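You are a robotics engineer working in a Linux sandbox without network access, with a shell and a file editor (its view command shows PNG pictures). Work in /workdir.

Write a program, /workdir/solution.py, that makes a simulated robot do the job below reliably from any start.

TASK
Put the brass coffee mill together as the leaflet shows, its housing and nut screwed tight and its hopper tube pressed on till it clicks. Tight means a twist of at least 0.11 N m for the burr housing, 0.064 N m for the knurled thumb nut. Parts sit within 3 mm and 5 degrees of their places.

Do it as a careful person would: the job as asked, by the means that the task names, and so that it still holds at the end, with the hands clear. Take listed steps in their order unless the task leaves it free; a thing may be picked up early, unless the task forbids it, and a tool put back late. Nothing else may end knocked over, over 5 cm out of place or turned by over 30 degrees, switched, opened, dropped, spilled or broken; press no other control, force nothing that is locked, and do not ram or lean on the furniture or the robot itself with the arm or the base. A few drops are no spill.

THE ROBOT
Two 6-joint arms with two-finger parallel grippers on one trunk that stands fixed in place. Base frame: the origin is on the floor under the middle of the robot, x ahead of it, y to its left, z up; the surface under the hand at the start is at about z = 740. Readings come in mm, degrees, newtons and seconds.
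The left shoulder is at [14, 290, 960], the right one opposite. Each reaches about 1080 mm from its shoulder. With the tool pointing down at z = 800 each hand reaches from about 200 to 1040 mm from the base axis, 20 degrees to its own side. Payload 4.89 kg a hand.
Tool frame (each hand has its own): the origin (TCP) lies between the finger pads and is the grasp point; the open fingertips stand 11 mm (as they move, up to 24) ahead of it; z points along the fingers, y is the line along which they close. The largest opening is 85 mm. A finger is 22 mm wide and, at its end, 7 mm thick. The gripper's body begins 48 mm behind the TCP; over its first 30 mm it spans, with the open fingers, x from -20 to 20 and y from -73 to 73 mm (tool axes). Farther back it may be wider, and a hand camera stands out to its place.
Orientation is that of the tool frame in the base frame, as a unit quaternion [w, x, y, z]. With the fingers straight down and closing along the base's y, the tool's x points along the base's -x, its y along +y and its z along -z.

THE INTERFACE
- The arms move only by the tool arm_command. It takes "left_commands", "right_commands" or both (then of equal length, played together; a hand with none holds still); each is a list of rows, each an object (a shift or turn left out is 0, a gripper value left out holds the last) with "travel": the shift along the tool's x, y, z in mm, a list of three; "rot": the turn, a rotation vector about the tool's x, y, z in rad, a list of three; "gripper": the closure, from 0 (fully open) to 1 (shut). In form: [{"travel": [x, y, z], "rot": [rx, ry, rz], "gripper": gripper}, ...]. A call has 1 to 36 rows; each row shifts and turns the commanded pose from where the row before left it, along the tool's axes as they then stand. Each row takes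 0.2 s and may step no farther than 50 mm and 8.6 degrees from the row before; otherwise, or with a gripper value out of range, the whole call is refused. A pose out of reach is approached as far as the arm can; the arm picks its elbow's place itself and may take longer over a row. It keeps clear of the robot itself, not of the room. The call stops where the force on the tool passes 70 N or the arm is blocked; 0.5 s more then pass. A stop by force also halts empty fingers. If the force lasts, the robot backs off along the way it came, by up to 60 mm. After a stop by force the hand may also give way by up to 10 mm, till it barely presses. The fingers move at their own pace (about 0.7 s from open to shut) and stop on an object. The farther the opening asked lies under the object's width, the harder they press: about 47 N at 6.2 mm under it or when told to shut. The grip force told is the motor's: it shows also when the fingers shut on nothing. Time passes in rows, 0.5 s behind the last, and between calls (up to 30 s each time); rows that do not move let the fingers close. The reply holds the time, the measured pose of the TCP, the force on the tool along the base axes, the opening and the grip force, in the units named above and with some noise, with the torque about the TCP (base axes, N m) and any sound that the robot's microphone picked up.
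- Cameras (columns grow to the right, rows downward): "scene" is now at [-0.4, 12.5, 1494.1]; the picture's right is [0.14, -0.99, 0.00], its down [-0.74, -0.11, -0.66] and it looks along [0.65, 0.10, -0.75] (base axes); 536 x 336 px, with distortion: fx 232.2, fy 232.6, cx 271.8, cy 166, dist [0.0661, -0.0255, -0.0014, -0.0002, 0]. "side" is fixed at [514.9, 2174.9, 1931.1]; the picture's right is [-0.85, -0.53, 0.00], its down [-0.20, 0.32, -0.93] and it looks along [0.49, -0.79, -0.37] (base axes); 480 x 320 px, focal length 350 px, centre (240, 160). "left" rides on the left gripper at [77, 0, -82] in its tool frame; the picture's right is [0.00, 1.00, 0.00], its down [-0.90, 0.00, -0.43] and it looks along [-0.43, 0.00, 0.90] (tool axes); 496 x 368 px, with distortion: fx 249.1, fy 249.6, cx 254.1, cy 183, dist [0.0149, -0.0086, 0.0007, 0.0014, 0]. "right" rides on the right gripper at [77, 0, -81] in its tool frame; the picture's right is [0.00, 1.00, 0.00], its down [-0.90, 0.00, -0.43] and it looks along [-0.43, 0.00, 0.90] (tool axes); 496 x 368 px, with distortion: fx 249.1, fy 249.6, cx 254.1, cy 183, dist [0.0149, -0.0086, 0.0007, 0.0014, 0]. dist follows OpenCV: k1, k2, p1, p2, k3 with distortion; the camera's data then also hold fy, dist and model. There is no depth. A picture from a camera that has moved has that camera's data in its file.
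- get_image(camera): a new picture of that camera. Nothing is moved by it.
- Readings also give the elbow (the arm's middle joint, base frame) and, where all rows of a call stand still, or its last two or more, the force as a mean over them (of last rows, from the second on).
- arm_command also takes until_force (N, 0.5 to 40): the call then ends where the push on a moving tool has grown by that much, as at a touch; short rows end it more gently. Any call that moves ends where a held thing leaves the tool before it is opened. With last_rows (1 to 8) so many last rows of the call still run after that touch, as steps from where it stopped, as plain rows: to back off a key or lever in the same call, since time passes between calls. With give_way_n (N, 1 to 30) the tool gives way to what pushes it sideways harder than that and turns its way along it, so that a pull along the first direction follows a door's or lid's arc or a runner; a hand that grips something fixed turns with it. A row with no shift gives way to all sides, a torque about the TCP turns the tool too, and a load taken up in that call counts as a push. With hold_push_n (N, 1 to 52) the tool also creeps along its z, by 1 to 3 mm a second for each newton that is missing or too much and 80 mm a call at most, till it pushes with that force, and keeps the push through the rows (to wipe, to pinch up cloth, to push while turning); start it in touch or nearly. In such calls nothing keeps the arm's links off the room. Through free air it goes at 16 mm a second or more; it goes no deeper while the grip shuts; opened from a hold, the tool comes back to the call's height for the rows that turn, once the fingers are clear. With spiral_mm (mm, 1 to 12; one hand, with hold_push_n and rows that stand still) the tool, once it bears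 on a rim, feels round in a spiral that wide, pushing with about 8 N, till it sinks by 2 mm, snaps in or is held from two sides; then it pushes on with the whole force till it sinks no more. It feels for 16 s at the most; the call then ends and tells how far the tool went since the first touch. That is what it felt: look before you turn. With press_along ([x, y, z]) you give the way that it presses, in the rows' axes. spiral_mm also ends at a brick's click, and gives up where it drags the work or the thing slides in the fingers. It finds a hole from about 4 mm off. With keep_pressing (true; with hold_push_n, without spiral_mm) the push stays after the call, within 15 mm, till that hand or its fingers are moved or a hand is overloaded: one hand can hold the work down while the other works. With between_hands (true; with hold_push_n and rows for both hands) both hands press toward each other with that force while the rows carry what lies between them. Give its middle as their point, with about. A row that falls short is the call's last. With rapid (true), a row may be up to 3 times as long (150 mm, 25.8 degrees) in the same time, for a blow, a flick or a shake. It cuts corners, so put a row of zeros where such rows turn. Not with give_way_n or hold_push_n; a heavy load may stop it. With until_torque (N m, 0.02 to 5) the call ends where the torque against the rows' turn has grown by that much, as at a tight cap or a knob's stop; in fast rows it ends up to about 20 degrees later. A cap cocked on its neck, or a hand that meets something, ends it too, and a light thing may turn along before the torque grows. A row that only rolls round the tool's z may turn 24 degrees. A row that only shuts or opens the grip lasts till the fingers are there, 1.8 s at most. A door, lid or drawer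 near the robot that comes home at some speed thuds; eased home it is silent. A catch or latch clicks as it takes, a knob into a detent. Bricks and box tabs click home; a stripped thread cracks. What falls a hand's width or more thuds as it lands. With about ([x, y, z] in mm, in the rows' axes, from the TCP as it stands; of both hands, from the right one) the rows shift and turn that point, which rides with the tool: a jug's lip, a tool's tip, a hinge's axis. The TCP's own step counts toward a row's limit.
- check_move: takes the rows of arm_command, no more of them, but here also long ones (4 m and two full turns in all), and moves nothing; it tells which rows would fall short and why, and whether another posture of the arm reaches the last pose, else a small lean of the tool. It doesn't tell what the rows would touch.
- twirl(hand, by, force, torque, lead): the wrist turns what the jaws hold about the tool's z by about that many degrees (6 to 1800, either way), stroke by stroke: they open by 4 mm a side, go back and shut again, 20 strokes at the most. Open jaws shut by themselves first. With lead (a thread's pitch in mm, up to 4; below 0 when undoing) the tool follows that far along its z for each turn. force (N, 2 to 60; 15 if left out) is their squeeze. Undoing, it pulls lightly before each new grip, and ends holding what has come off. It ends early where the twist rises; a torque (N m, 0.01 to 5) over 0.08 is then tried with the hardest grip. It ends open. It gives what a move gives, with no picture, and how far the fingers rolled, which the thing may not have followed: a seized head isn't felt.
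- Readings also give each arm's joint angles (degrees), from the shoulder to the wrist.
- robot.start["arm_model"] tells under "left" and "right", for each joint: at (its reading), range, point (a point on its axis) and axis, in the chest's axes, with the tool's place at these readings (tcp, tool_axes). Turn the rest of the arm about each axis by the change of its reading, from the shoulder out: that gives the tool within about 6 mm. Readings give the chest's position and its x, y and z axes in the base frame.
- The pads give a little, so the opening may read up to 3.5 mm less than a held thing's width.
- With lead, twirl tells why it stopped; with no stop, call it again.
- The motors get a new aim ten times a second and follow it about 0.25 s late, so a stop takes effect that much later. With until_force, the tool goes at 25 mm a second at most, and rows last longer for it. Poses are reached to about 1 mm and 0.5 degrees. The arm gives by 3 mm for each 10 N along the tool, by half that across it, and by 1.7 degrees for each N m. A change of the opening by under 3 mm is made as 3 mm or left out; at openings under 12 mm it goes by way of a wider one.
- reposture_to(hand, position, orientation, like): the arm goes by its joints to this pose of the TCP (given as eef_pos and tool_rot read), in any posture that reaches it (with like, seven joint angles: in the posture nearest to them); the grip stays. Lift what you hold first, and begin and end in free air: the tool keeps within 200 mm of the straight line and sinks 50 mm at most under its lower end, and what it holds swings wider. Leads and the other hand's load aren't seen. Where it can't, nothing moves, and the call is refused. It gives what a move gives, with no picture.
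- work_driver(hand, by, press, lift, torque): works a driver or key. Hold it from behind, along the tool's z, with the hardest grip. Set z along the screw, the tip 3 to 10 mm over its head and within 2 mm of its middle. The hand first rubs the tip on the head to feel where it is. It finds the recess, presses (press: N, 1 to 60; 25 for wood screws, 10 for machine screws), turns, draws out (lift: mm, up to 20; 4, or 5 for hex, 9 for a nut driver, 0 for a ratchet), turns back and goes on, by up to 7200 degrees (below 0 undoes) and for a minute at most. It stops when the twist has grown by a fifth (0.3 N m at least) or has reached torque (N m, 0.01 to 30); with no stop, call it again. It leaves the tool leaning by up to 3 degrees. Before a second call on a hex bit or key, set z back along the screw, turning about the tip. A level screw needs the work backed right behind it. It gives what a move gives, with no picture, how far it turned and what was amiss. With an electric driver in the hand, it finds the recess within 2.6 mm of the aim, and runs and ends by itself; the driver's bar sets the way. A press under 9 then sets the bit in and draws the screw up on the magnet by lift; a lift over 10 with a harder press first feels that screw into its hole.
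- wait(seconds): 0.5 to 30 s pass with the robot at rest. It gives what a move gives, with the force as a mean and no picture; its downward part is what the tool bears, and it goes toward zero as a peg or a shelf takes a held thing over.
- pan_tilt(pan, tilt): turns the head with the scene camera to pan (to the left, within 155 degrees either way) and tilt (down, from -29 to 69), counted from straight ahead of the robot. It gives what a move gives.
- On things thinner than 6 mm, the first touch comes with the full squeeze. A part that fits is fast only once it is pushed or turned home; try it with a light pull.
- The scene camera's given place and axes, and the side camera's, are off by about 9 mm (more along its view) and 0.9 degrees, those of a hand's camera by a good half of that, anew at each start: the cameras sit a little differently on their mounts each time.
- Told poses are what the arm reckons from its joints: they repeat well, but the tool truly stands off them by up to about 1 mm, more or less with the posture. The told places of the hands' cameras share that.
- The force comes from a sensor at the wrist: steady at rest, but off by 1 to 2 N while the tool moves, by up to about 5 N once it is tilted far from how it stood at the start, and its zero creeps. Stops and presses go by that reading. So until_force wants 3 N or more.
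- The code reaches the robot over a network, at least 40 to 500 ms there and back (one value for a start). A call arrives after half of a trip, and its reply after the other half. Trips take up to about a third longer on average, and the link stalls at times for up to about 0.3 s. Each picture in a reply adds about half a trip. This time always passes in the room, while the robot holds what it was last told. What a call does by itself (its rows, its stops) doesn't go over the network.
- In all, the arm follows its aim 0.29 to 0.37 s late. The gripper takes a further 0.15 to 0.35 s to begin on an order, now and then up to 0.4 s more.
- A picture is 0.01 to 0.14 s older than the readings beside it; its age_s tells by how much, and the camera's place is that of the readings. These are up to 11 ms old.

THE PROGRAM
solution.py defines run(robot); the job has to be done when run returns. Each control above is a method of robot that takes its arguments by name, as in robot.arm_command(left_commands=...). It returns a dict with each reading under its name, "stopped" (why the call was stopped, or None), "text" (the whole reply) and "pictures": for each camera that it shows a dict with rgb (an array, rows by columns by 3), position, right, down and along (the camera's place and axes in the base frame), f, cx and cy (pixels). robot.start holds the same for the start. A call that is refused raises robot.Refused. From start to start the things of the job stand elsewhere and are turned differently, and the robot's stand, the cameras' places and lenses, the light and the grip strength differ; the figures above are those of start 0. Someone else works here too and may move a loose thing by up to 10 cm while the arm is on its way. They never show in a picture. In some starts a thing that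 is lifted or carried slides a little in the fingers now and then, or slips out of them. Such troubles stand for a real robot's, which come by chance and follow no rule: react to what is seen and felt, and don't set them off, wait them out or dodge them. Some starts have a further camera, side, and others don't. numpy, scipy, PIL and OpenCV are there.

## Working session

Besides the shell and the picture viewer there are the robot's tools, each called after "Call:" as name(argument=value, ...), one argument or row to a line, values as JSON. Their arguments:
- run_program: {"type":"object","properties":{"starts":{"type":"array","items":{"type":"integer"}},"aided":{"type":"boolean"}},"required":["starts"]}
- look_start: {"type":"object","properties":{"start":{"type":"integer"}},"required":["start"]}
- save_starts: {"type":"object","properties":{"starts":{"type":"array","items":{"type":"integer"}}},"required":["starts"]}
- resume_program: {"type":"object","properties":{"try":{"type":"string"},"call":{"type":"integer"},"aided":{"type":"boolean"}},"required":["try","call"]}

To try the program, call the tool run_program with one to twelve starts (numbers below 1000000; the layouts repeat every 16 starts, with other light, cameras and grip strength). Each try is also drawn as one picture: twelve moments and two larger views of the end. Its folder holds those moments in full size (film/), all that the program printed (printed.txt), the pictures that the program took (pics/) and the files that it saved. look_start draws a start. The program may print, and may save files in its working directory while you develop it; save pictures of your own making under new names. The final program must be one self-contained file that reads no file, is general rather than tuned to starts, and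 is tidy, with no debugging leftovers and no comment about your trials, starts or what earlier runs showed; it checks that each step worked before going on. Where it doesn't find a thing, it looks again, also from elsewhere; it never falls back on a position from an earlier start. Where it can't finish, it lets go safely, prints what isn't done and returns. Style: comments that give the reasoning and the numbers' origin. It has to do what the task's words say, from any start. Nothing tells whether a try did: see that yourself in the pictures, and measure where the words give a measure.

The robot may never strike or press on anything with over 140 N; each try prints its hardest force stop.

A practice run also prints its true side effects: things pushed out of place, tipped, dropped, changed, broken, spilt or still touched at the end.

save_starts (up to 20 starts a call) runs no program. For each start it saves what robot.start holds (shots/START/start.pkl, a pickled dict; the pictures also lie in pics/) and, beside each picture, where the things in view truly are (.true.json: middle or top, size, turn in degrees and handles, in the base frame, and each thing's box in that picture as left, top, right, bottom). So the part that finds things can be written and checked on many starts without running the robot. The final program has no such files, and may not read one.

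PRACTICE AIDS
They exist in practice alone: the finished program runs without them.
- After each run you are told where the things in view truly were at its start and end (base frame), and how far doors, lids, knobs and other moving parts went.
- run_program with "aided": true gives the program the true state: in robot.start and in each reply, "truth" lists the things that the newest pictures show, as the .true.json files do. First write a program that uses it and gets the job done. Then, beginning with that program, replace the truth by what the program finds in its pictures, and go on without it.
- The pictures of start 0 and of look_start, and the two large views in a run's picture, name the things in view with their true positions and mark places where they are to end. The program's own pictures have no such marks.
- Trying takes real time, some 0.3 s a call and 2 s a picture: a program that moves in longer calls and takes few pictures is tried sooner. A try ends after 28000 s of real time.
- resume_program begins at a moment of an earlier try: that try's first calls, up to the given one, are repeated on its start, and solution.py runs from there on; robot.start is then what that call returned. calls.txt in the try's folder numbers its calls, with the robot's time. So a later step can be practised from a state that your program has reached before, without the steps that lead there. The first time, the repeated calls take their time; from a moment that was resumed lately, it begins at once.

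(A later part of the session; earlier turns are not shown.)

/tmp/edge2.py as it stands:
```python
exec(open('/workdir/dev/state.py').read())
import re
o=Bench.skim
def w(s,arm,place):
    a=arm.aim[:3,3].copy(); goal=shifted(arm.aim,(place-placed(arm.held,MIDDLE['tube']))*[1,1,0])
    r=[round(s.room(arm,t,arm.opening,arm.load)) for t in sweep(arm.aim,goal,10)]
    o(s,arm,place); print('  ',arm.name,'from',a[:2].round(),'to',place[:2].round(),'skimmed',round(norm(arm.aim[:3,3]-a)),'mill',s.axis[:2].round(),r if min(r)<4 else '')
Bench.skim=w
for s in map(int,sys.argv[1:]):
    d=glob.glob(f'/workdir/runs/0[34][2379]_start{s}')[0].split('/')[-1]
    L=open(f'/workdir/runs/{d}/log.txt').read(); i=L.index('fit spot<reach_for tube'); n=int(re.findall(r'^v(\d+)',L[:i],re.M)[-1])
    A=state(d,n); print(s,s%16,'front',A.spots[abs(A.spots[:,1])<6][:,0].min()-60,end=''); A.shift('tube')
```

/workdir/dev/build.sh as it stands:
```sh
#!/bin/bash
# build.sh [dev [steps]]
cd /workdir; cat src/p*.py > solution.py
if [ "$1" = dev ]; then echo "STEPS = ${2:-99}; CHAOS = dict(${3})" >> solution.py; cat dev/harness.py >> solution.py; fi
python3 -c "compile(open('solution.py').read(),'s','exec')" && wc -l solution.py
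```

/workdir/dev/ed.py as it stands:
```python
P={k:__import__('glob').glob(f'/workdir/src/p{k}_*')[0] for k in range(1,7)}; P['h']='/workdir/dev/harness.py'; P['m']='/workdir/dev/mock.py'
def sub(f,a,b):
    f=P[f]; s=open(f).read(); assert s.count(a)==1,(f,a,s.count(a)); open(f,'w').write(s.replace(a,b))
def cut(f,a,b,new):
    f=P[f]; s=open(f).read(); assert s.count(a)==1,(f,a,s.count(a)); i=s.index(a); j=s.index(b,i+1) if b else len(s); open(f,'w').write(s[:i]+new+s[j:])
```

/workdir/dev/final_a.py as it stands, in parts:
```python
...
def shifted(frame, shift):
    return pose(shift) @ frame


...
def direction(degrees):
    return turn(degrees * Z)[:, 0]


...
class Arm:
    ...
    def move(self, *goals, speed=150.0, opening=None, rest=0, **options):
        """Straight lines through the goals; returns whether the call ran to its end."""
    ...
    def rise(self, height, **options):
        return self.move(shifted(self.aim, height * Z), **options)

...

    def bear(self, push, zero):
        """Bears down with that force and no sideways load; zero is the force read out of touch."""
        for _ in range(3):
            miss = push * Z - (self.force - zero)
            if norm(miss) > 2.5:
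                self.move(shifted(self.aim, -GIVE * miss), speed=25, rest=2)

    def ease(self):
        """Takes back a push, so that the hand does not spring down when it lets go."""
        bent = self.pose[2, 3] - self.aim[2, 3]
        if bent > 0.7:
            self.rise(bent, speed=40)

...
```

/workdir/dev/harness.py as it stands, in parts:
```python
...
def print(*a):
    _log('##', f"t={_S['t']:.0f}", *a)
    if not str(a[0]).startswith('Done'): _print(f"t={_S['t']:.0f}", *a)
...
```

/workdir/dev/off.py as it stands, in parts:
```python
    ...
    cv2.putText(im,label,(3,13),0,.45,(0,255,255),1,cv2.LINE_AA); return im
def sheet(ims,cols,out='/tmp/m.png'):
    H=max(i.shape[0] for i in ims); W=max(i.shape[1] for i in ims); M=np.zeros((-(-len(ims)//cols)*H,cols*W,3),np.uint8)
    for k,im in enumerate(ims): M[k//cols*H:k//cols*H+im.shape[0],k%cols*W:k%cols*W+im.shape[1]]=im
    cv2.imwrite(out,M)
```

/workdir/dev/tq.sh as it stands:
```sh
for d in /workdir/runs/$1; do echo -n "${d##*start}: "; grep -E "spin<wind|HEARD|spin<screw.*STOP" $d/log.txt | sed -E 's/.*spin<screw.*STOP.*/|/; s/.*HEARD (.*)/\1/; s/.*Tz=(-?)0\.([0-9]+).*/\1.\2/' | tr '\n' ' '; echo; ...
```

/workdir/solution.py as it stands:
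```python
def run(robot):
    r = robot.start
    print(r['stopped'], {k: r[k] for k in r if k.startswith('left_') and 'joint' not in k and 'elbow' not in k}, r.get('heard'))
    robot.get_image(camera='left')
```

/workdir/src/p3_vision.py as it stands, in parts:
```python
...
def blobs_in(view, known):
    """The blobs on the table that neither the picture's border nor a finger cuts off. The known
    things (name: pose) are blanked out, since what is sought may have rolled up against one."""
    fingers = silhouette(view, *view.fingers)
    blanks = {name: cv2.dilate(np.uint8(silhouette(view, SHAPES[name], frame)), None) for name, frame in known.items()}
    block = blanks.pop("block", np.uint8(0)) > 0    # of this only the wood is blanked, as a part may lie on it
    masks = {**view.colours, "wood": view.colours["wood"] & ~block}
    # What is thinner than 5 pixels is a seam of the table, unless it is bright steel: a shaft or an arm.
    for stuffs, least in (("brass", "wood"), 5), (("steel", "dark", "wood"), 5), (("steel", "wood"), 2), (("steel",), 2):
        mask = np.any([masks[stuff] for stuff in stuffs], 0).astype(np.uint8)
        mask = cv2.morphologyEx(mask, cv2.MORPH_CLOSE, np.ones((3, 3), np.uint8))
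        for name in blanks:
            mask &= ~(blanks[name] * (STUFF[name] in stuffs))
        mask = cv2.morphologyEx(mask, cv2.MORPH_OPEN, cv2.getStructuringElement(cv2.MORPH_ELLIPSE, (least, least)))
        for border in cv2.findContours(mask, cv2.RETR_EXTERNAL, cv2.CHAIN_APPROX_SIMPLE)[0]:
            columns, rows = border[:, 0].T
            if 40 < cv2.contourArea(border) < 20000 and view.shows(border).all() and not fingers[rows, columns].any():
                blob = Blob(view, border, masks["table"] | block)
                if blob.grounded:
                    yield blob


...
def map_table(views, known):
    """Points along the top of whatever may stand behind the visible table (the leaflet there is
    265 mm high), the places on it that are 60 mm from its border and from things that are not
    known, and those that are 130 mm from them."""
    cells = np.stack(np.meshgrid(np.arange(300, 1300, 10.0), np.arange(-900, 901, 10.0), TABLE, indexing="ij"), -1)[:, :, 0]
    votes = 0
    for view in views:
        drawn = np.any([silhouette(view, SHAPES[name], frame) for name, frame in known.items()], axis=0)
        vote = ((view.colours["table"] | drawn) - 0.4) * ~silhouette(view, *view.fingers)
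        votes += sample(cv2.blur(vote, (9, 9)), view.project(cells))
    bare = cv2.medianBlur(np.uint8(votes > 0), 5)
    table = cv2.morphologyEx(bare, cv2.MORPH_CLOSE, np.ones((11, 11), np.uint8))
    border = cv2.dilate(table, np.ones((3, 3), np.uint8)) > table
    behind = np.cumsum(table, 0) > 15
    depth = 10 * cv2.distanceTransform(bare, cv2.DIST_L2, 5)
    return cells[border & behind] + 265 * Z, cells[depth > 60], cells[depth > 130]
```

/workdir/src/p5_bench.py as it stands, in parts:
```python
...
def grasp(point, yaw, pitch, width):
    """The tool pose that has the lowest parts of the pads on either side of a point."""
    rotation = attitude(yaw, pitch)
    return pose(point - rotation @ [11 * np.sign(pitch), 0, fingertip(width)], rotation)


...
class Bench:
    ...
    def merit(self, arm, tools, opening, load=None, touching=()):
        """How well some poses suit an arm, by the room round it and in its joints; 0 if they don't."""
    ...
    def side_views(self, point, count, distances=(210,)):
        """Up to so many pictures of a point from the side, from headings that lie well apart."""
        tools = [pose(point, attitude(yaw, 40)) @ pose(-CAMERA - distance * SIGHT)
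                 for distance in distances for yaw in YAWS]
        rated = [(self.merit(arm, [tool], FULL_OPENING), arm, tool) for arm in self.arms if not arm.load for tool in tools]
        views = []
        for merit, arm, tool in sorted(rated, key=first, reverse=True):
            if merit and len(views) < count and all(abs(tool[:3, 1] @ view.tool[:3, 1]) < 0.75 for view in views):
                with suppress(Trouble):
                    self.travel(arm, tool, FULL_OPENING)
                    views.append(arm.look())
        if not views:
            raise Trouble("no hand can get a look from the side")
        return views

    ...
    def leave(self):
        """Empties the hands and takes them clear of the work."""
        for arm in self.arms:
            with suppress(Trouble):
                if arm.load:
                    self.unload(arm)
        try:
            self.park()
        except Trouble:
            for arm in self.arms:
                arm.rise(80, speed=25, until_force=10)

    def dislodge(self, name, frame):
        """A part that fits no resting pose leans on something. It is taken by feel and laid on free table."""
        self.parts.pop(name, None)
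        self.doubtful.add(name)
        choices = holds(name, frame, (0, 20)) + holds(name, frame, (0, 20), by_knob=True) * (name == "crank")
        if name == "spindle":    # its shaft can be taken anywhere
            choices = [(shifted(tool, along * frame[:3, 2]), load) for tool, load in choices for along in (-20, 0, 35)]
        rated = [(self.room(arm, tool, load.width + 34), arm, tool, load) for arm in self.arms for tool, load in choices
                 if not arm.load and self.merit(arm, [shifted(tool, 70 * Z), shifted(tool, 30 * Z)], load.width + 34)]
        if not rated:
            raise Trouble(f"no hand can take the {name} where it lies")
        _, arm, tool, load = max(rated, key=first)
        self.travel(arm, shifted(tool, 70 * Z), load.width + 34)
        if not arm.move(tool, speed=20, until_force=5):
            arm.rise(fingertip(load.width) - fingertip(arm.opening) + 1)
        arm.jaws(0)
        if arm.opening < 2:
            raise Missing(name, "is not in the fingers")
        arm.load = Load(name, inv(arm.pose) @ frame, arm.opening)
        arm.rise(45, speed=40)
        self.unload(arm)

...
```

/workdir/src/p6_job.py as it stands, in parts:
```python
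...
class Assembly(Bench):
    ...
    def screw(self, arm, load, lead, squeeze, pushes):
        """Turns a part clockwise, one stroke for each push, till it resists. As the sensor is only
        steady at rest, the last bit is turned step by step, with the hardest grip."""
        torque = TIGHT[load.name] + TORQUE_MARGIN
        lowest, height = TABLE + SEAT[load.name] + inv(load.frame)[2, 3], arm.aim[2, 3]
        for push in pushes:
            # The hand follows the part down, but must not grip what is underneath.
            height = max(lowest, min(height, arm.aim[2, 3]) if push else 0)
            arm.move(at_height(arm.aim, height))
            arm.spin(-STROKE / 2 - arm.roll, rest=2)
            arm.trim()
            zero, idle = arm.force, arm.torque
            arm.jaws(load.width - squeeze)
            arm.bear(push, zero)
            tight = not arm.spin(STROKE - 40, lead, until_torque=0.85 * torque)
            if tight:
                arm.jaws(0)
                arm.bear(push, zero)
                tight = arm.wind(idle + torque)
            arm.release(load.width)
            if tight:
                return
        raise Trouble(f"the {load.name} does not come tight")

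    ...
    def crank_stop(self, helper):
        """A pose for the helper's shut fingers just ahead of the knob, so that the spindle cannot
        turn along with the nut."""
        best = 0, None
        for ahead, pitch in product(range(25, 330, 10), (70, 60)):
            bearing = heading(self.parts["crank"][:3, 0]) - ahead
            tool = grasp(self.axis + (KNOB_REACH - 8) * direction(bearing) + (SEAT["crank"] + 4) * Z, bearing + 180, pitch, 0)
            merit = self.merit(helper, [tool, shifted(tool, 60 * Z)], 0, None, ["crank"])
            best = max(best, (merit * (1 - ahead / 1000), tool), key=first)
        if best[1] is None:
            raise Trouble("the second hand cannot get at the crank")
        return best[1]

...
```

```bash
cd /workdir && grep -h "bear<" runs/0{37,39,42,43,45}*/log.txt | grep STOP | cut -c1-220; grep -h "bear<" runs/0{37,39,42,43,45}*/log.txt | wc -l; grep -h "skim<" runs/045*/log.txt | cut -c1-190
cat > /tmp/e.py <<'EOF'
exec(open('/workdir/dev/ed.py').read())
cut(4,'''    def bear(self''','''    def ease(self''','''    def bear(self, push, zero):
        """Bears down with that force and no sideways load; zero is the force read out of touch.
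        Returns whether it got there without a stop, which takes the push off."""
        for _ in range(3):
            miss = push * Z - (self.force - zero)
            if norm(miss) > 2.5 and not self.move(shifted(self.aim, -GIVE * miss), speed=25, rest=2):
                return False
        return True

''')
sub(6,'''            arm.bear(push, zero)
            clicked = any("snap" in each.heard for each in self.arms)
            if clicked:
''','''            pressing = arm.bear(push, zero)
            clicked = any("snap" in each.heard for each in self.arms)
            if clicked or not pressing:
''')
EOF
python3 /tmp/e.py
```

```text
1171
c160 t=322.6 l skim<shift n=18 p=[740.3  33.  787.9] daim=[0.2 0.4 0.5] da=0.4 yaw=-99.9 q7=91 w=50.8 g=49.2 F=[-1.   0.8 -1.8] Tz=0.09  
c174 t=398.0 l skim<shift n=11 p=[687.  322.9 786.4] daim=[-0.1 -0.5 -0.3] da=0.3 yaw=22.5 q7=-11 w=50.7 g=45.9 F=[-1.8 -0.5 -1.1] Tz=0.0  
c159 t=327.3 r skim<shift n=33 p=[ 590.5 -146.6  786.7] daim=[-0.5 -0.6  0.6] da=0.4 yaw=-91.2 q7=122 w=50.8 g=48.6 F=[ 1.1  1.8 -2.7] Tz=-0.06  
c162 t=359.0 l skim<shift n=18 p=[700.   34.9 787.7] daim=[0. 0. 0.] da=0.0 yaw=-99.7 q7=90 w=49.9 g=42.3 F=[ 0.2 -0.9  0.1] Tz=0.05 STOP stopped in row 12 (left hand): the force on the tool
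c184 t=403.0 l skim<shift n=7 p=[739.5  33.4 786.2] daim=[0. 0. 1.] da=0.3 yaw=-83.0 q7=70 w=50.9 g=41.7 F=[-0.7 -1.3 -1.7] Tz=0.12  
c168 t=388.6 r skim<shift n=7 p=[698.7 -47.3 787.3] daim=[-0.3 -0.1  0. ] da=0.4 yaw=-65.6 q7=78 w=50.8 g=49.8 F=[-0.2  0.4 -1.8] Tz=0.0  
c181 t=416.1 r skim<shift n=1 p=[697.7 -49.1 786.8] daim=[0.  0.5 0.2] da=0.3 yaw=-20.2 q7=42 w=50.4 g=49.6 F=[-1.2 -0.2 -2.1] Tz=0.03  
c176 t=341.9 l skim<shift n=8 p=[620.7 110.1 785.1] daim=[-0.3  0.1 -0.3] da=0.6 yaw=-6.1 q7=-11 w=50.7 g=36.4 F=[ 0.4 -0.4 -2.7] Tz=0.01  
c190 t=370.2 l skim<shift n=2 p=[631.3 112.5 787.9] daim=[0.4 0.4 0.6] da=0.2 yaw=-111.7 q7=111 w=50.3 g=37.0 F=[-2.8  1.5 -6.1] Tz=0.24  
c156 t=334.4 r skim<shift n=32 p=[ 591.2 -146.3  787.2] daim=[-0.6  0.2  0. ] da=0.3 yaw=-91.6 q7=123 w=50.7 g=42.5 F=[-1.   0.1 -2.4] Tz=0.07  
c183 t=377.9 r skim<shift n=5 p=[742.3  27.4 787.8] daim=[-0.2  0.2 -0.4] da=0.2 yaw=-227.1 q7=-123 w=50.8 g=48.6 F=[-1.3  0.  -0.8] Tz=-0.12  
```

```bash
cd /workdir && dev/build.sh && python3 - <<'EOF'
import ast,re,collections
s=open('solution.py').read(); t=ast.parse(s)
defs=[n.name for n in ast.walk(t) if isinstance(n,(ast.FunctionDef,ast.ClassDef))]
defs+=[x.id for n in t.body if isinstance(n,ast.Assign) for g in n.targets for x in ast.walk(g) if isinstance(x,ast.Name)]
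defs+=[(a.asname or a.name) for n in t.body if isinstance(n,(ast.Import,ast.ImportFrom)) for a in n.names]
used=collections.Counter([n.id for n in ast.walk(t) if isinstance(n,ast.Name) and isinstance(n.ctx,ast.Load)]+[n.attr for n in ast.walk(t) if isinstance(n,ast.Attribute) and isinstance(n.ctx,ast.Load)])
print('unused:',[d for d in defs if not used[d] and not d.startswith('__')])
print('attrs never read:',{n.attr for n in ast.walk(t) if isinstance(n,ast.Attribute) and isinstance(n.ctx,ast.Store) and not used[n.attr]})
print('long lines:',[(i+1,len(l)) for i,l in enumerate(s.split('\n')) if len(l)>120])
print([l.strip() for l in s.split('\n') if re.search(r'\b(trial|trials|run [0-9]|start [0-9]|debug|TODO|earlier)\b',l)])
EOF
sed -n '/    def shift/,/self.dislodge(name, frame)$/p' solution.py
```

```text
1863 solution.py
unused: ['run']
attrs never read: set()
long lines: [(600, 121), (707, 124), (1170, 123), (1795, 126)]
['mount, shifts, trials = views[0].mount, grid(X, Y, 13, 0.6), []', 'trials.append((support.max(), depth * Z - shifts[support.argmax()]))', 'mount[:] = pose(max(trials, key=first)[1])', 'trials = product(SIDESTEPS[:1], SQUARE_TURNS) if passage.guide == "square" else product(SIDESTEPS, [0])', 'for step, angle in trials:']
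    def shift(self, name):
        """Moves a part to a handy spot. One that is not upright gets a quarter turn towards that,
        if a hand can come at it from the right side where it lies."""
        frame, pitches = self.parts[name], (-40, -20, 0, 20, 40)
        plans = [(arm, load, righted(frame, load)) for arm, load in self.ranked(useful_holds(name, frame), [name])
                 if tilt(frame) > 45]
        for choices in holds(name, frame, pitches, by_knob=name == "crank"), end_holds(name, frame, pitches):
            plans += [(arm, load, frame[:3, :3]) for arm, load in self.ranked(choices)]
        near = HANDY
        if lies(frame):    # it would roll after a fall, so it goes only a short way, and is raised inland
            near = placed(frame, MIDDLE[name])
            near = near + 50 * unit(HANDY - near)
            near = min(self.free(self.inland, name), key=lambda spot: norm(spot - near), default=near)
        for arm, load, rotation in plans:
            tool = self.resting_tool(arm, load, rotation, near)
            if tool is not None:
                self.take(arm, load, lift=12)
                if lies(frame):
                    self.skim(arm, placed(tool @ load.frame, MIDDLE[name]))
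                arm.rise(13, speed=60)
                return self.put_down(arm, tool)
        self.dislodge(name, frame)
```

```bash
cd /workdir && cat > /tmp/e.py <<'EOF'
exec(open('/workdir/dev/ed.py').read())
sub(3,'''    for stuffs, least in (("brass", "wood"), 5), (("steel", "dark", "wood"), 5), (("steel", "wood"), 2), (("steel",), 2):
''','''    for stuffs, least in [(("brass", "wood"), 5), (("steel", "dark", "wood"), 5),
                          (("steel", "wood"), 2), (("steel",), 2)]:
''')
sub(3,'''    cells = np.stack(np.meshgrid(np.arange(300, 1300, 10.0), np.arange(-900, 901, 10.0), TABLE, indexing="ij"), -1)[:, :, 0]
''','''    cells = np.array([[(x, y, TABLE) for y in range(-900, 901, 10)] for x in range(300, 1300, 10)])
''')
sub(3,'mount, shifts, trials = ','mount, shifts, rated = '); sub(3,'trials.append(','rated.append('); sub(3,'max(trials,','max(rated,')
sub(5,'''        rated = [(self.merit(arm, [tool], FULL_OPENING), arm, tool) for arm in self.arms if not arm.load for tool in tools]
''','''        rated = [(self.merit(arm, [tool], FULL_OPENING), arm, tool)
                 for arm in self.arms if not arm.load for tool in tools]
''')
sub(6,'''            tool = grasp(self.axis + (KNOB_REACH - 8) * direction(bearing) + (SEAT["crank"] + 4) * Z, bearing + 180, pitch, 0)
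''','''            point = self.axis + (KNOB_REACH - 8) * direction(bearing) + (SEAT["crank"] + 4) * Z
            tool = grasp(point, bearing + 180, pitch, 0)
''')
sub(6,'trials = product','search = product'); sub(6,'in trials:','in search:')
sub(5,'''                arm.rise(80, speed=25, until_force=10)
''','''                with suppress(Trouble):
                    arm.rise(80, speed=25, until_force=10)
''')
EOF
python3 /tmp/e.py && dev/build.sh && python3 /tmp/edge2.py 246 && python3 dev/mock.py 0 4 && cp solution.py dev/final_b.py
```

```text
1867 solution.py
246 6 front 610.0   left from [653.  35.] to [730.  40.] skimmed 78 mill [668. -79.] 
[113, 24, -21] 4  ok [617.  20.] ['cup', 'tube'] 450s cpu 13
```

Call:
run_program(
  starts=[288,289,290,291,292,293,294,295,296,297,298,299],
)

```text
start 288: the program ran to its end; ended at 919 s after 446 calls; force stops 0; side effects: none; picture: runs/047_start288/film.png
truly, at the start (base frame, mm): mill cup middle [889.0, -241.0, 762.0], turned 7.0 degrees; burr spindle middle [818.0, -107.0, 813.0], turned -99.0 degrees; ring burr middle [609.0, 146.0, 752.0], turned -84.0 degrees; domed lid middle [659.0, 333.0, 750.0], turned 157.0 degrees; mill crank middle [688.0, -244.0, 756.0], turned -55.0 degrees; burr housing middle [836.0, 11.0, 756.0], turned -113.0 degrees; hopper tube middle [602.0, 75.0, 765.0], turned -7.0 degrees; knurled thumb nut middle [565.0, -159.0, 746.0], turned -163.0 degrees
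truly, at the end (base frame, mm): mill cup middle [637.0, -21.0, 762.0], turned 25.0 degrees; ring burr middle [638.0, -21.0, 807.0], turned -91.0 degrees; domed lid middle [637.0, -22.0, 881.0], turned -159.0 degrees; mill crank middle [601.0, -25.0, 907.0], turned -174.0 degrees; burr housing middle [637.0, -21.0, 793.0], turned -129.0 degrees; hopper tube middle [637.0, -21.0, 839.0], turned 65.0 degrees; knurled thumb nut middle [636.0, -22.0, 912.0], turned 8.0 degrees
Done: find the parts
Done: stand the cup within reach
Trying again: the housing is not in the fingers.
Trying again: the housing is not where it was.
Done: screw the burr housing into the cup
Done: put the spindle in
Trying again: the ring is not in the fingers.
Done: put the ring burr in
Trying again: the tube is not in the fingers.
Done: press the hopper tube on
Done: put the lid on
Done: put the crank on
Done: screw the thumb nut on

start 289: the program ran to its end; ended at 815 s after 348 calls; force stops 0; side effects: none; picture: runs/047_start289/film.png
truly, at the start (base frame, mm): mill cup middle [830.0, 261.0, 762.0], turned 178.0 degrees; burr spindle middle [807.0, -154.0, 813.0], turned -70.0 degrees; ring burr middle [672.0, -62.0, 752.0], turned 77.0 degrees; domed lid middle [762.0, 68.0, 750.0], turned 72.0 degrees; mill crank middle [789.0, -306.0, 756.0], turned -71.0 degrees; burr housing middle [843.0, -50.0, 756.0], turned -63.0 degrees; hopper tube middle [690.0, 222.0, 765.0], turned 138.0 degrees; knurled thumb nut middle [891.0, 104.0, 746.0], turned -115.0 degrees; spindle block middle [807.0, -154.0, 749.0], turned -70.0 degrees
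truly, at the end (base frame, mm): mill cup middle [627.0, 12.0, 762.0], turned 117.0 degrees; ring burr middle [627.0, 12.0, 807.0], turned 77.0 degrees; domed lid middle [627.0, 12.0, 881.0], turned 56.0 degrees; mill crank middle [591.0, 3.0, 907.0], turned -167.0 degrees; burr housing middle [627.0, 12.0, 793.0], turned -150.0 degrees; hopper tube middle [627.0, 12.0, 839.0], turned 30.0 degrees; knurled thumb nut middle [626.0, 12.0, 912.0], turned 106.0 degrees
Done: find the parts
Done: stand the cup within reach
Done: screw the burr housing into the cup
Done: put the spindle in
Done: put the ring burr in
Done: press the hopper tube on
Done: put the lid on
Done: put the crank on
Done: screw the thumb nut on

start 290: the program ran to its end; ended at 809 s after 377 calls; force stops 0; side effects: none; picture: runs/047_start290/film.png
truly, at the start (base frame, mm): mill cup middle [852.0, -196.0, 762.0], turned -36.0 degrees; burr spindle middle [684.0, -5.0, 813.0], turned -101.0 degrees; ring burr middle [588.0, 124.0, 752.0], turned 45.0 degrees; domed lid middle [613.0, 450.0, 750.0], turned -66.0 degrees; mill crank middle [810.0, -90.0, 756.0], turned -20.0 degrees; burr housing middle [715.0, 203.0, 756.0], turned 108.0 degrees; hopper tube middle [848.0, 181.0, 765.0], turned -15.0 degrees; knurled thumb nut middle [721.0, 66.0, 746.0], turned -47.0 degrees; spindle block middle [684.0, -5.0, 749.0], turned -101.0 degrees
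truly, at the end (base frame, mm): mill cup middle [559.0, 22.0, 762.0], turned -52.0 degrees; burr spindle middle [558.0, 22.0, 847.0], turned 113.0 degrees; ring burr middle [558.0, 22.0, 807.0], turned 59.0 degrees; domed lid middle [559.0, 21.0, 881.0], turned -37.0 degrees; mill crank middle [525.0, 7.0, 907.0], turned -157.0 degrees; burr housing middle [559.0, 22.0, 793.0], turned -148.0 degrees; hopper tube middle [559.0, 22.0, 839.0], turned 171.0 degrees; knurled thumb nut middle [558.0, 21.0, 912.0], turned -143.0 degrees
Done: find the parts
Done: stand the cup within reach
Done: screw the burr housing into the cup
Done: put the spindle in
Done: put the ring burr in
Done: press the hopper tube on
Done: put the lid on
Done: put the crank on
Done: screw the thumb nut on

start 291: the program ran to its end; ended at 705 s after 359 calls; force stops 0; side effects: none; picture: runs/047_start291/film.png
truly, at the start (base frame, mm): mill cup middle [815.0, -75.0, 762.0], turned 157.0 degrees; burr spindle middle [957.0, 9.0, 813.0], turned -69.0 degrees; ring burr middle [838.0, 47.0, 752.0], turned 167.0 degrees; domed lid middle [686.0, 90.0, 750.0], turned -143.0 degrees; mill crank middle [906.0, -259.0, 756.0], turned -167.0 degrees; burr housing middle [682.0, 1.0, 756.0], turned 145.0 degrees; hopper tube middle [903.0, 228.0, 765.0], turned 134.0 degrees; knurled thumb nut middle [923.0, 125.0, 746.0], turned 69.0 degrees
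truly, at the end (base frame, mm): mill cup middle [677.0, -91.0, 762.0], turned 158.0 degrees; burr spindle middle [677.0, -92.0, 847.0], turned -83.0 degrees; ring burr middle [677.0, -91.0, 807.0], turned -152.0 degrees; domed lid middle [677.0, -92.0, 881.0], turned -115.0 degrees; mill crank middle [641.0, -96.0, 907.0], turned -173.0 degrees; burr housing middle [677.0, -91.0, 793.0], turned 176.0 degrees; hopper tube middle [677.0, -91.0, 839.0], turned 74.0 degrees; knurled thumb nut middle [676.0, -92.0, 912.0], turned -59.0 degrees
Done: find the parts
Done: stand the cup within reach
Done: screw the burr housing into the cup
Done: put the spindle in
Done: put the ring burr in
Done: press the hopper tube on
Done: put the lid on
Done: put the crank on
Done: screw the thumb nut on

start 292: the program ran to its end; ended at 819 s after 370 calls; force stops 0; side effects: none; picture: runs/047_start292/film.png
truly, at the start (base frame, mm): mill cup middle [816.0, 189.0, 762.0], turned -2.0 degrees; burr spindle middle [817.0, -201.0, 813.0], turned -126.0 degrees; ring burr middle [610.0, -179.0, 752.0], turned 165.0 degrees; domed lid middle [631.0, -68.0, 750.0], turned -17.0 degrees; mill crank middle [565.0, -391.0, 756.0], turned -112.0 degrees; burr housing middle [710.0, 23.0, 756.0], turned -76.0 degrees; hopper tube middle [512.0, -10.0, 765.0], turned 88.0 degrees; knurled thumb nut middle [707.0, -238.0, 746.0], turned -138.0 degrees; spindle block middle [817.0, -200.0, 749.0], turned -126.0 degrees
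truly, at the end (base frame, mm): mill cup middle [616.0, 25.0, 762.0], turned -31.0 degrees; domed lid middle [617.0, 25.0, 881.0], turned -17.0 degrees; mill crank middle [605.0, -10.0, 907.0], turned -109.0 degrees; burr housing middle [616.0, 25.0, 793.0], turned -76.0 degrees; hopper tube middle [616.0, 25.0, 839.0], turned -46.0 degrees; knurled thumb nut middle [617.0, 24.0, 912.0], turned -10.0 degrees
Done: find the parts
Done: stand the cup within reach
Done: screw the burr housing into the cup
Done: put the spindle in
Done: put the ring burr in
Done: press the hopper tube on
Done: put the lid on
Done: put the crank on
Trying again: the nut is not in the fingers.
Done: screw the thumb nut on

start 293: the program ran to its end; ended at 967 s after 480 calls; force stops 0; side effects: none; picture: runs/047_start293/film.png
truly, at the start (base frame, mm): mill cup middle [625.0, -144.0, 762.0], turned -110.0 degrees; burr spindle middle [669.0, 46.0, 813.0], turned -59.0 degrees; ring burr middle [816.0, 194.0, 752.0], turned -101.0 degrees; domed lid middle [589.0, 231.0, 750.0], turned -165.0 degrees; mill crank middle [800.0, 261.0, 756.0], turned -23.0 degrees; burr housing middle [727.0, 165.0, 756.0], turned 114.0 degrees; hopper tube middle [764.0, 345.0, 765.0], turned -15.0 degrees; knurled thumb nut middle [533.0, 43.0, 746.0], turned 12.0 degrees; spindle block middle [668.0, 46.0, 749.0], turned -59.0 degrees
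truly, at the end (base frame, mm): mill cup middle [624.0, -142.0, 762.0], turned -111.0 degrees; domed lid middle [623.0, -142.0, 881.0], turned 27.0 degrees; mill crank middle [587.0, -137.0, 907.0], turned 171.0 degrees; burr housing middle [624.0, -142.0, 793.0], turned -80.0 degrees; hopper tube middle [624.0, -142.0, 839.0], turned -157.0 degrees; knurled thumb nut middle [623.0, -142.0, 912.0], turned -180.0 degrees
Done: find the parts
Done: stand the cup within reach
Done: screw the burr housing into the cup
Done: put the spindle in
Done: put the ring burr in
Trying again: the tube is not in the fingers.
Done: press the hopper tube on
Done: put the lid on
Trying again: the crank is not in the fingers.
Trying again: the crank is not in the fingers.
Done: put the crank on
Trying again: the nut is not in the fingers.
Trying again: the nut is not in the fingers.
Done: screw the thumb nut on

start 294: the program ran to its end; ended at 844 s after 371 calls; force stops 0; side effects: none; picture: runs/047_start294/film.png
truly, at the start (base frame, mm): mill cup middle [779.0, 4.0, 762.0], turned 1.0 degrees; burr spindle middle [918.0, -119.0, 813.0], turned -96.0 degrees; ring burr middle [817.0, -99.0, 752.0], turned 25.0 degrees; domed lid middle [756.0, 215.0, 750.0], turned 135.0 degrees; mill crank middle [804.0, -228.0, 756.0], turned 19.0 degrees; burr housing middle [853.0, 143.0, 756.0], turned -44.0 degrees; hopper tube middle [653.0, 32.0, 765.0], turned 80.0 degrees
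truly, at the end (base frame, mm): mill cup middle [668.0, -79.0, 762.0], turned 0.0 degrees; domed lid middle [668.0, -79.0, 881.0], turned 162.0 degrees; mill crank middle [631.0, -83.0, 907.0], turned -174.0 degrees; burr housing middle [668.0, -79.0, 793.0], turned -105.0 degrees; hopper tube middle [668.0, -79.0, 839.0], turned 44.0 degrees; knurled thumb nut middle [667.0, -79.0, 912.0], turned -106.0 degrees
Done: find the parts
Done: stand the cup within reach
Trying again: the housing is not where it was.
Done: screw the burr housing into the cup
Done: put the spindle in
Done: put the ring burr in
Done: press the hopper tube on
Done: put the lid on
Done: put the crank on
Done: screw the thumb nut on

start 295: the program ran to its end; ended at 945 s after 415 calls; force stops 0; side effects: none; picture: runs/047_start295/film.png
truly, at the start (base frame, mm): mill cup middle [810.0, 150.0, 762.0], turned -42.0 degrees; burr spindle middle [664.0, -55.0, 813.0], turned -80.0 degrees; ring burr middle [707.0, -240.0, 752.0], turned -149.0 degrees; domed lid middle [582.0, 126.0, 750.0], turned 85.0 degrees; mill crank middle [507.0, -76.0, 756.0], turned 161.0 degrees; burr housing middle [586.0, 277.0, 756.0], turned 80.0 degrees; hopper tube middle [682.0, 130.0, 765.0], turned 50.0 degrees; knurled thumb nut middle [743.0, -33.0, 746.0], turned 19.0 degrees; spindle block middle [664.0, -55.0, 749.0], turned -80.0 degrees
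truly, at the end (base frame, mm): mill cup middle [558.0, 23.0, 762.0], turned 21.0 degrees; burr spindle middle [558.0, 23.0, 847.0], turned -144.0 degrees; ring burr middle [558.0, 23.0, 807.0], turned 164.0 degrees; domed lid middle [557.0, 23.0, 881.0], turned 114.0 degrees; mill crank middle [536.0, 53.0, 907.0], turned 126.0 degrees; burr housing middle [558.0, 23.0, 793.0], turned -23.0 degrees; hopper tube middle [558.0, 23.0, 839.0], turned 165.0 degrees; knurled thumb nut middle [557.0, 24.0, 912.0], turned 10.0 degrees
Done: find the parts
Done: stand the cup within reach
Done: screw the burr housing into the cup
Done: put the spindle in
Trying again: the ring is not where it was.
Done: put the ring burr in
Trying again: the tube does not go in.
Done: press the hopper tube on
Done: put the lid on
Done: put the crank on
Done: screw the thumb nut on

start 296: the program ran to its end; ended at 781 s after 364 calls; force stops 0; side effects: none; picture: runs/047_start296/film.png
truly, at the start (base frame, mm): mill cup middle [627.0, 138.0, 762.0], turned -147.0 degrees; burr spindle middle [659.0, -31.0, 813.0], turned -117.0 degrees; ring burr middle [528.0, -56.0, 752.0], turned 120.0 degrees; domed lid middle [750.0, 133.0, 750.0], turned 141.0 degrees; mill crank middle [732.0, -210.0, 756.0], turned -124.0 degrees; burr housing middle [704.0, 406.0, 756.0], turned 176.0 degrees; hopper tube middle [601.0, 359.0, 765.0], turned -160.0 degrees; knurled thumb nut middle [821.0, 202.0, 746.0], turned 157.0 degrees; spindle block middle [659.0, -31.0, 749.0], turned -117.0 degrees
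truly, at the end (base frame, mm): mill cup middle [623.0, 139.0, 762.0], turned -143.0 degrees; domed lid middle [624.0, 139.0, 881.0], turned -174.0 degrees; mill crank middle [598.0, 112.0, 907.0], turned -133.0 degrees; burr housing middle [623.0, 139.0, 793.0], turned -120.0 degrees; hopper tube middle [623.0, 139.0, 839.0], turned -75.0 degrees; knurled thumb nut middle [623.0, 138.0, 912.0], turned 12.0 degrees
Done: find the parts
Done: stand the cup within reach
Done: screw the burr housing into the cup
Done: put the spindle in
Done: put the ring burr in
Done: press the hopper tube on
Done: put the lid on
Done: put the crank on
Trying again: the nut is not where it was.
Done: screw the thumb nut on

start 297: the program ran to its end; ended at 817 s after 383 calls; force stops 0; side effects: none; picture: runs/047_start297/film.png
truly, at the start (base frame, mm): mill cup middle [643.0, 277.0, 762.0], turned 131.0 degrees; burr spindle middle [729.0, 135.0, 813.0], turned -100.0 degrees; ring burr middle [634.0, 140.0, 752.0], turned -176.0 degrees; domed lid middle [516.0, 318.0, 750.0], turned -148.0 degrees; mill crank middle [775.0, 243.0, 756.0], turned 17.0 degrees; burr housing middle [678.0, 543.0, 756.0], turned -73.0 degrees; hopper tube middle [671.0, 406.0, 765.0], turned 81.0 degrees; knurled thumb nut middle [553.0, 155.0, 746.0], turned 94.0 degrees; spindle block middle [729.0, 135.0, 749.0], turned -100.0 degrees
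truly, at the end (base frame, mm): mill cup middle [639.0, 2.0, 762.0], turned 74.0 degrees; domed lid middle [639.0, 2.0, 881.0], turned -72.0 degrees; mill crank middle [603.0, -4.0, 907.0], turned -170.0 degrees; burr housing middle [639.0, 2.0, 793.0], turned -25.0 degrees; hopper tube middle [639.0, 2.0, 839.0], turned -134.0 degrees; knurled thumb nut middle [638.0, 1.0, 912.0], turned 121.0 degrees
Done: find the parts
Done: stand the cup within reach
Done: screw the burr housing into the cup
Done: put the spindle in
Done: put the ring burr in
Trying again: the tube is not in the fingers.
Done: press the hopper tube on
Trying again: the lid is not in the fingers.
Done: put the lid on
Done: put the crank on
Done: screw the thumb nut on

start 298: the program ran to its end; ended at 762 s after 383 calls; force stops 0; side effects: none; picture: runs/047_start298/film.png
truly, at the start (base frame, mm): mill cup middle [704.0, 115.0, 762.0], turned -47.0 degrees; burr spindle middle [664.0, -49.0, 813.0], turned -74.0 degrees; ring burr middle [798.0, 106.0, 752.0], turned 114.0 degrees; domed lid middle [868.0, 236.0, 750.0], turned 139.0 degrees; mill crank middle [563.0, -153.0, 756.0], turned -53.0 degrees; burr housing middle [899.0, 139.0, 756.0], turned 129.0 degrees; hopper tube middle [668.0, 249.0, 765.0], turned -70.0 degrees; knurled thumb nut middle [630.0, 96.0, 746.0], turned 2.0 degrees; spindle block middle [664.0, -49.0, 749.0], turned -74.0 degrees
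truly, at the end (base frame, mm): mill cup middle [568.0, 39.0, 762.0], turned -49.0 degrees; burr spindle middle [568.0, 39.0, 847.0], turned -168.0 degrees; ring burr middle [569.0, 39.0, 807.0], turned 6.0 degrees; domed lid middle [568.0, 39.0, 881.0], turned 18.0 degrees; mill crank middle [532.0, 31.0, 907.0], turned -168.0 degrees; burr housing middle [568.0, 39.0, 793.0], turned 52.0 degrees; hopper tube middle [568.0, 39.0, 839.0], turned 75.0 degrees; knurled thumb nut middle [567.0, 39.0, 912.0], turned -61.0 degrees
Done: find the parts
Done: stand the cup within reach
Done: screw the burr housing into the cup
Done: put the spindle in
Trying again: the ring is not where it was.
Done: put the ring burr in
Done: press the hopper tube on
Done: put the lid on
Done: put the crank on
Done: screw the thumb nut on

start 299: the program ran to its end; ended at 816 s after 415 calls; force stops 0; side effects: none; picture: runs/047_start299/film.png
truly, at the start (base frame, mm): mill cup middle [722.0, 293.0, 762.0], turned -77.0 degrees; burr spindle middle [855.0, -143.0, 813.0], turned -61.0 degrees; ring burr middle [790.0, -52.0, 752.0], turned 23.0 degrees; domed lid middle [886.0, 54.0, 750.0], turned -118.0 degrees; mill crank middle [639.0, -152.0, 756.0], turned -52.0 degrees; burr housing middle [832.0, 169.0, 756.0], turned 73.0 degrees; hopper tube middle [683.0, -20.0, 765.0], turned 114.0 degrees; knurled thumb nut middle [788.0, 30.0, 746.0], turned -150.0 degrees; spindle block middle [855.0, -143.0, 749.0], turned -61.0 degrees
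truly, at the end (base frame, mm): mill cup middle [628.0, 70.0, 762.0], turned -134.0 degrees; burr spindle middle [628.0, 70.0, 847.0], turned 14.0 degrees; ring burr middle [628.0, 71.0, 807.0], turned 29.0 degrees; domed lid middle [628.0, 70.0, 881.0], turned -179.0 degrees; mill crank middle [593.0, 61.0, 907.0], turned -166.0 degrees; burr housing middle [628.0, 70.0, 793.0], turned -103.0 degrees; hopper tube middle [628.0, 70.0, 839.0], turned 137.0 degrees; knurled thumb nut middle [628.0, 70.0, 912.0], turned -162.0 degrees
Done: find the parts
Done: stand the cup within reach
Done: screw the burr housing into the cup
Trying again: the spindle has moved in the fingers.
Done: put the spindle in
Done: put the ring burr in
Trying again: the tube is not where it was.
Trying again: the tube has moved in the fingers.
Done: press the hopper tube on
Done: put the lid on
Done: put the crank on
Done: screw the thumb nut on
```

```bash
cd /workdir && cmp solution.py dev/final_b.py && cmp solution.py runs/047_start299/solution.py && echo "solution.py is the version that was run"; python3 - <<'EOF'
import cv2,glob,numpy as np
ims=[]
for s in range(288,300):
    f=sorted(glob.glob(f'runs/047_start{s}/pics/*.png'))[-1]; im=cv2.imread(f)[::-1,::-1]
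    h,w=im.shape[:2]; im=cv2.resize(im[h//2-130:h//2+150,w//2-120:w//2+120],(300,350)); cv2.putText(im,str(s),(4,18),0,.6,(0,255,255),2); ims.append(im)
cv2.imwrite('/tmp/m.png',np.vstack([np.hstack(ims[i:i+4]) for i in (0,4,8)]))
EOF
dev/tq.sh '045*' | cut -c1-140
```

```text
solution.py is the version that was run
246: | .32 snap | .01 .01 .02 .08 .13 .18 
255: | .29 snap | -.02 .0 .0 .06 .11 
260: | .29 snap | .03 .07 .11 
262: | .3 snap | .01 .01 .01 .01 .08 .12 .17 
267: | .33 snap | .11 .18 
272: | .33 snap | -.03 .0 .0 .03 .08 .14 
276: | .2 snap | .01 .0 .0 .02 .04 .11 .12 .12 .12 .13 .2 
278: | .3 snap | -.01 .0 -.01 -.01 -.02 .0 .03 .08 .13 
```

View /tmp/m.png

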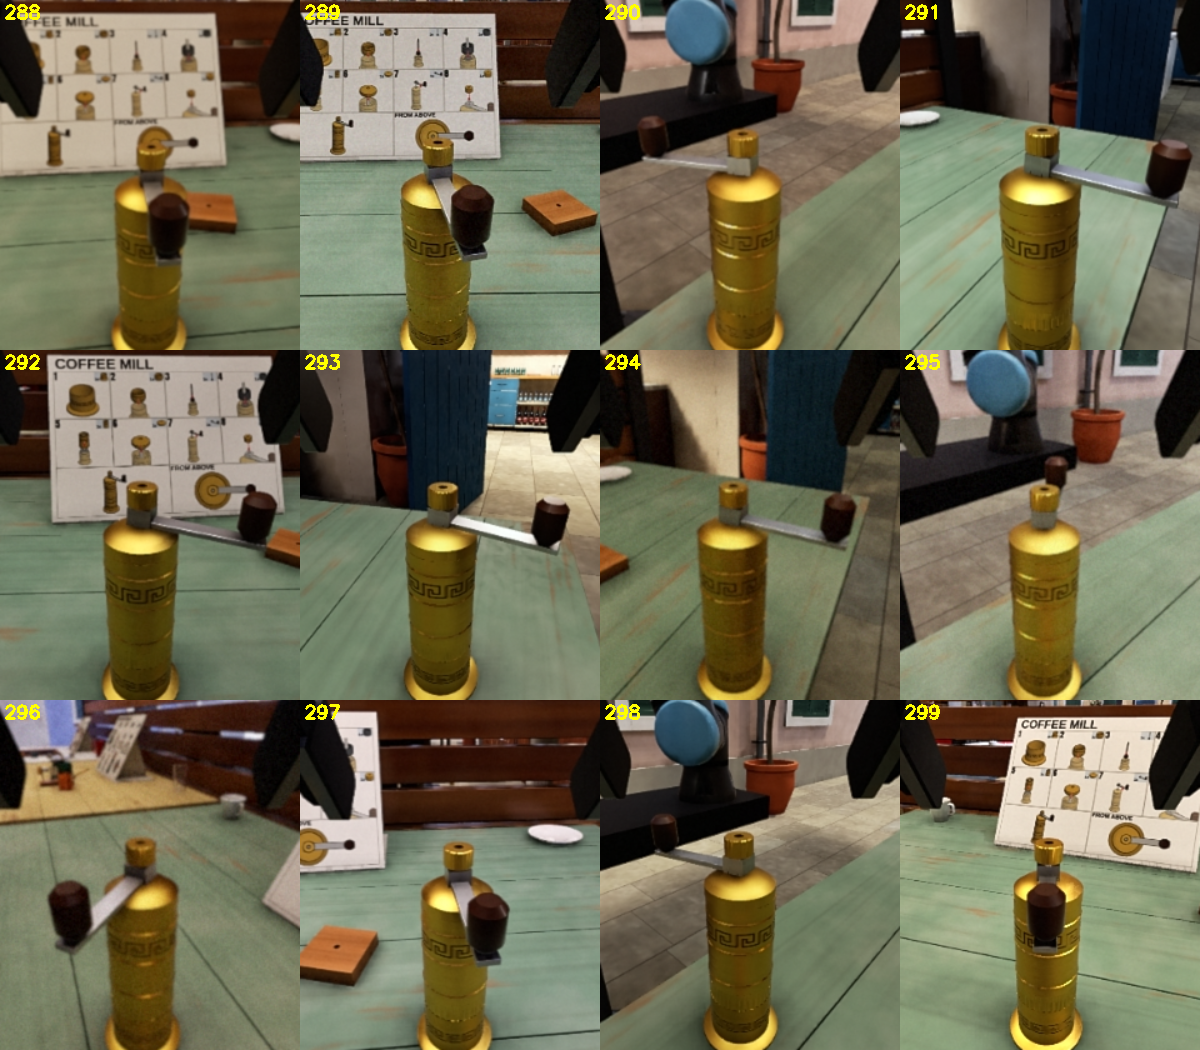

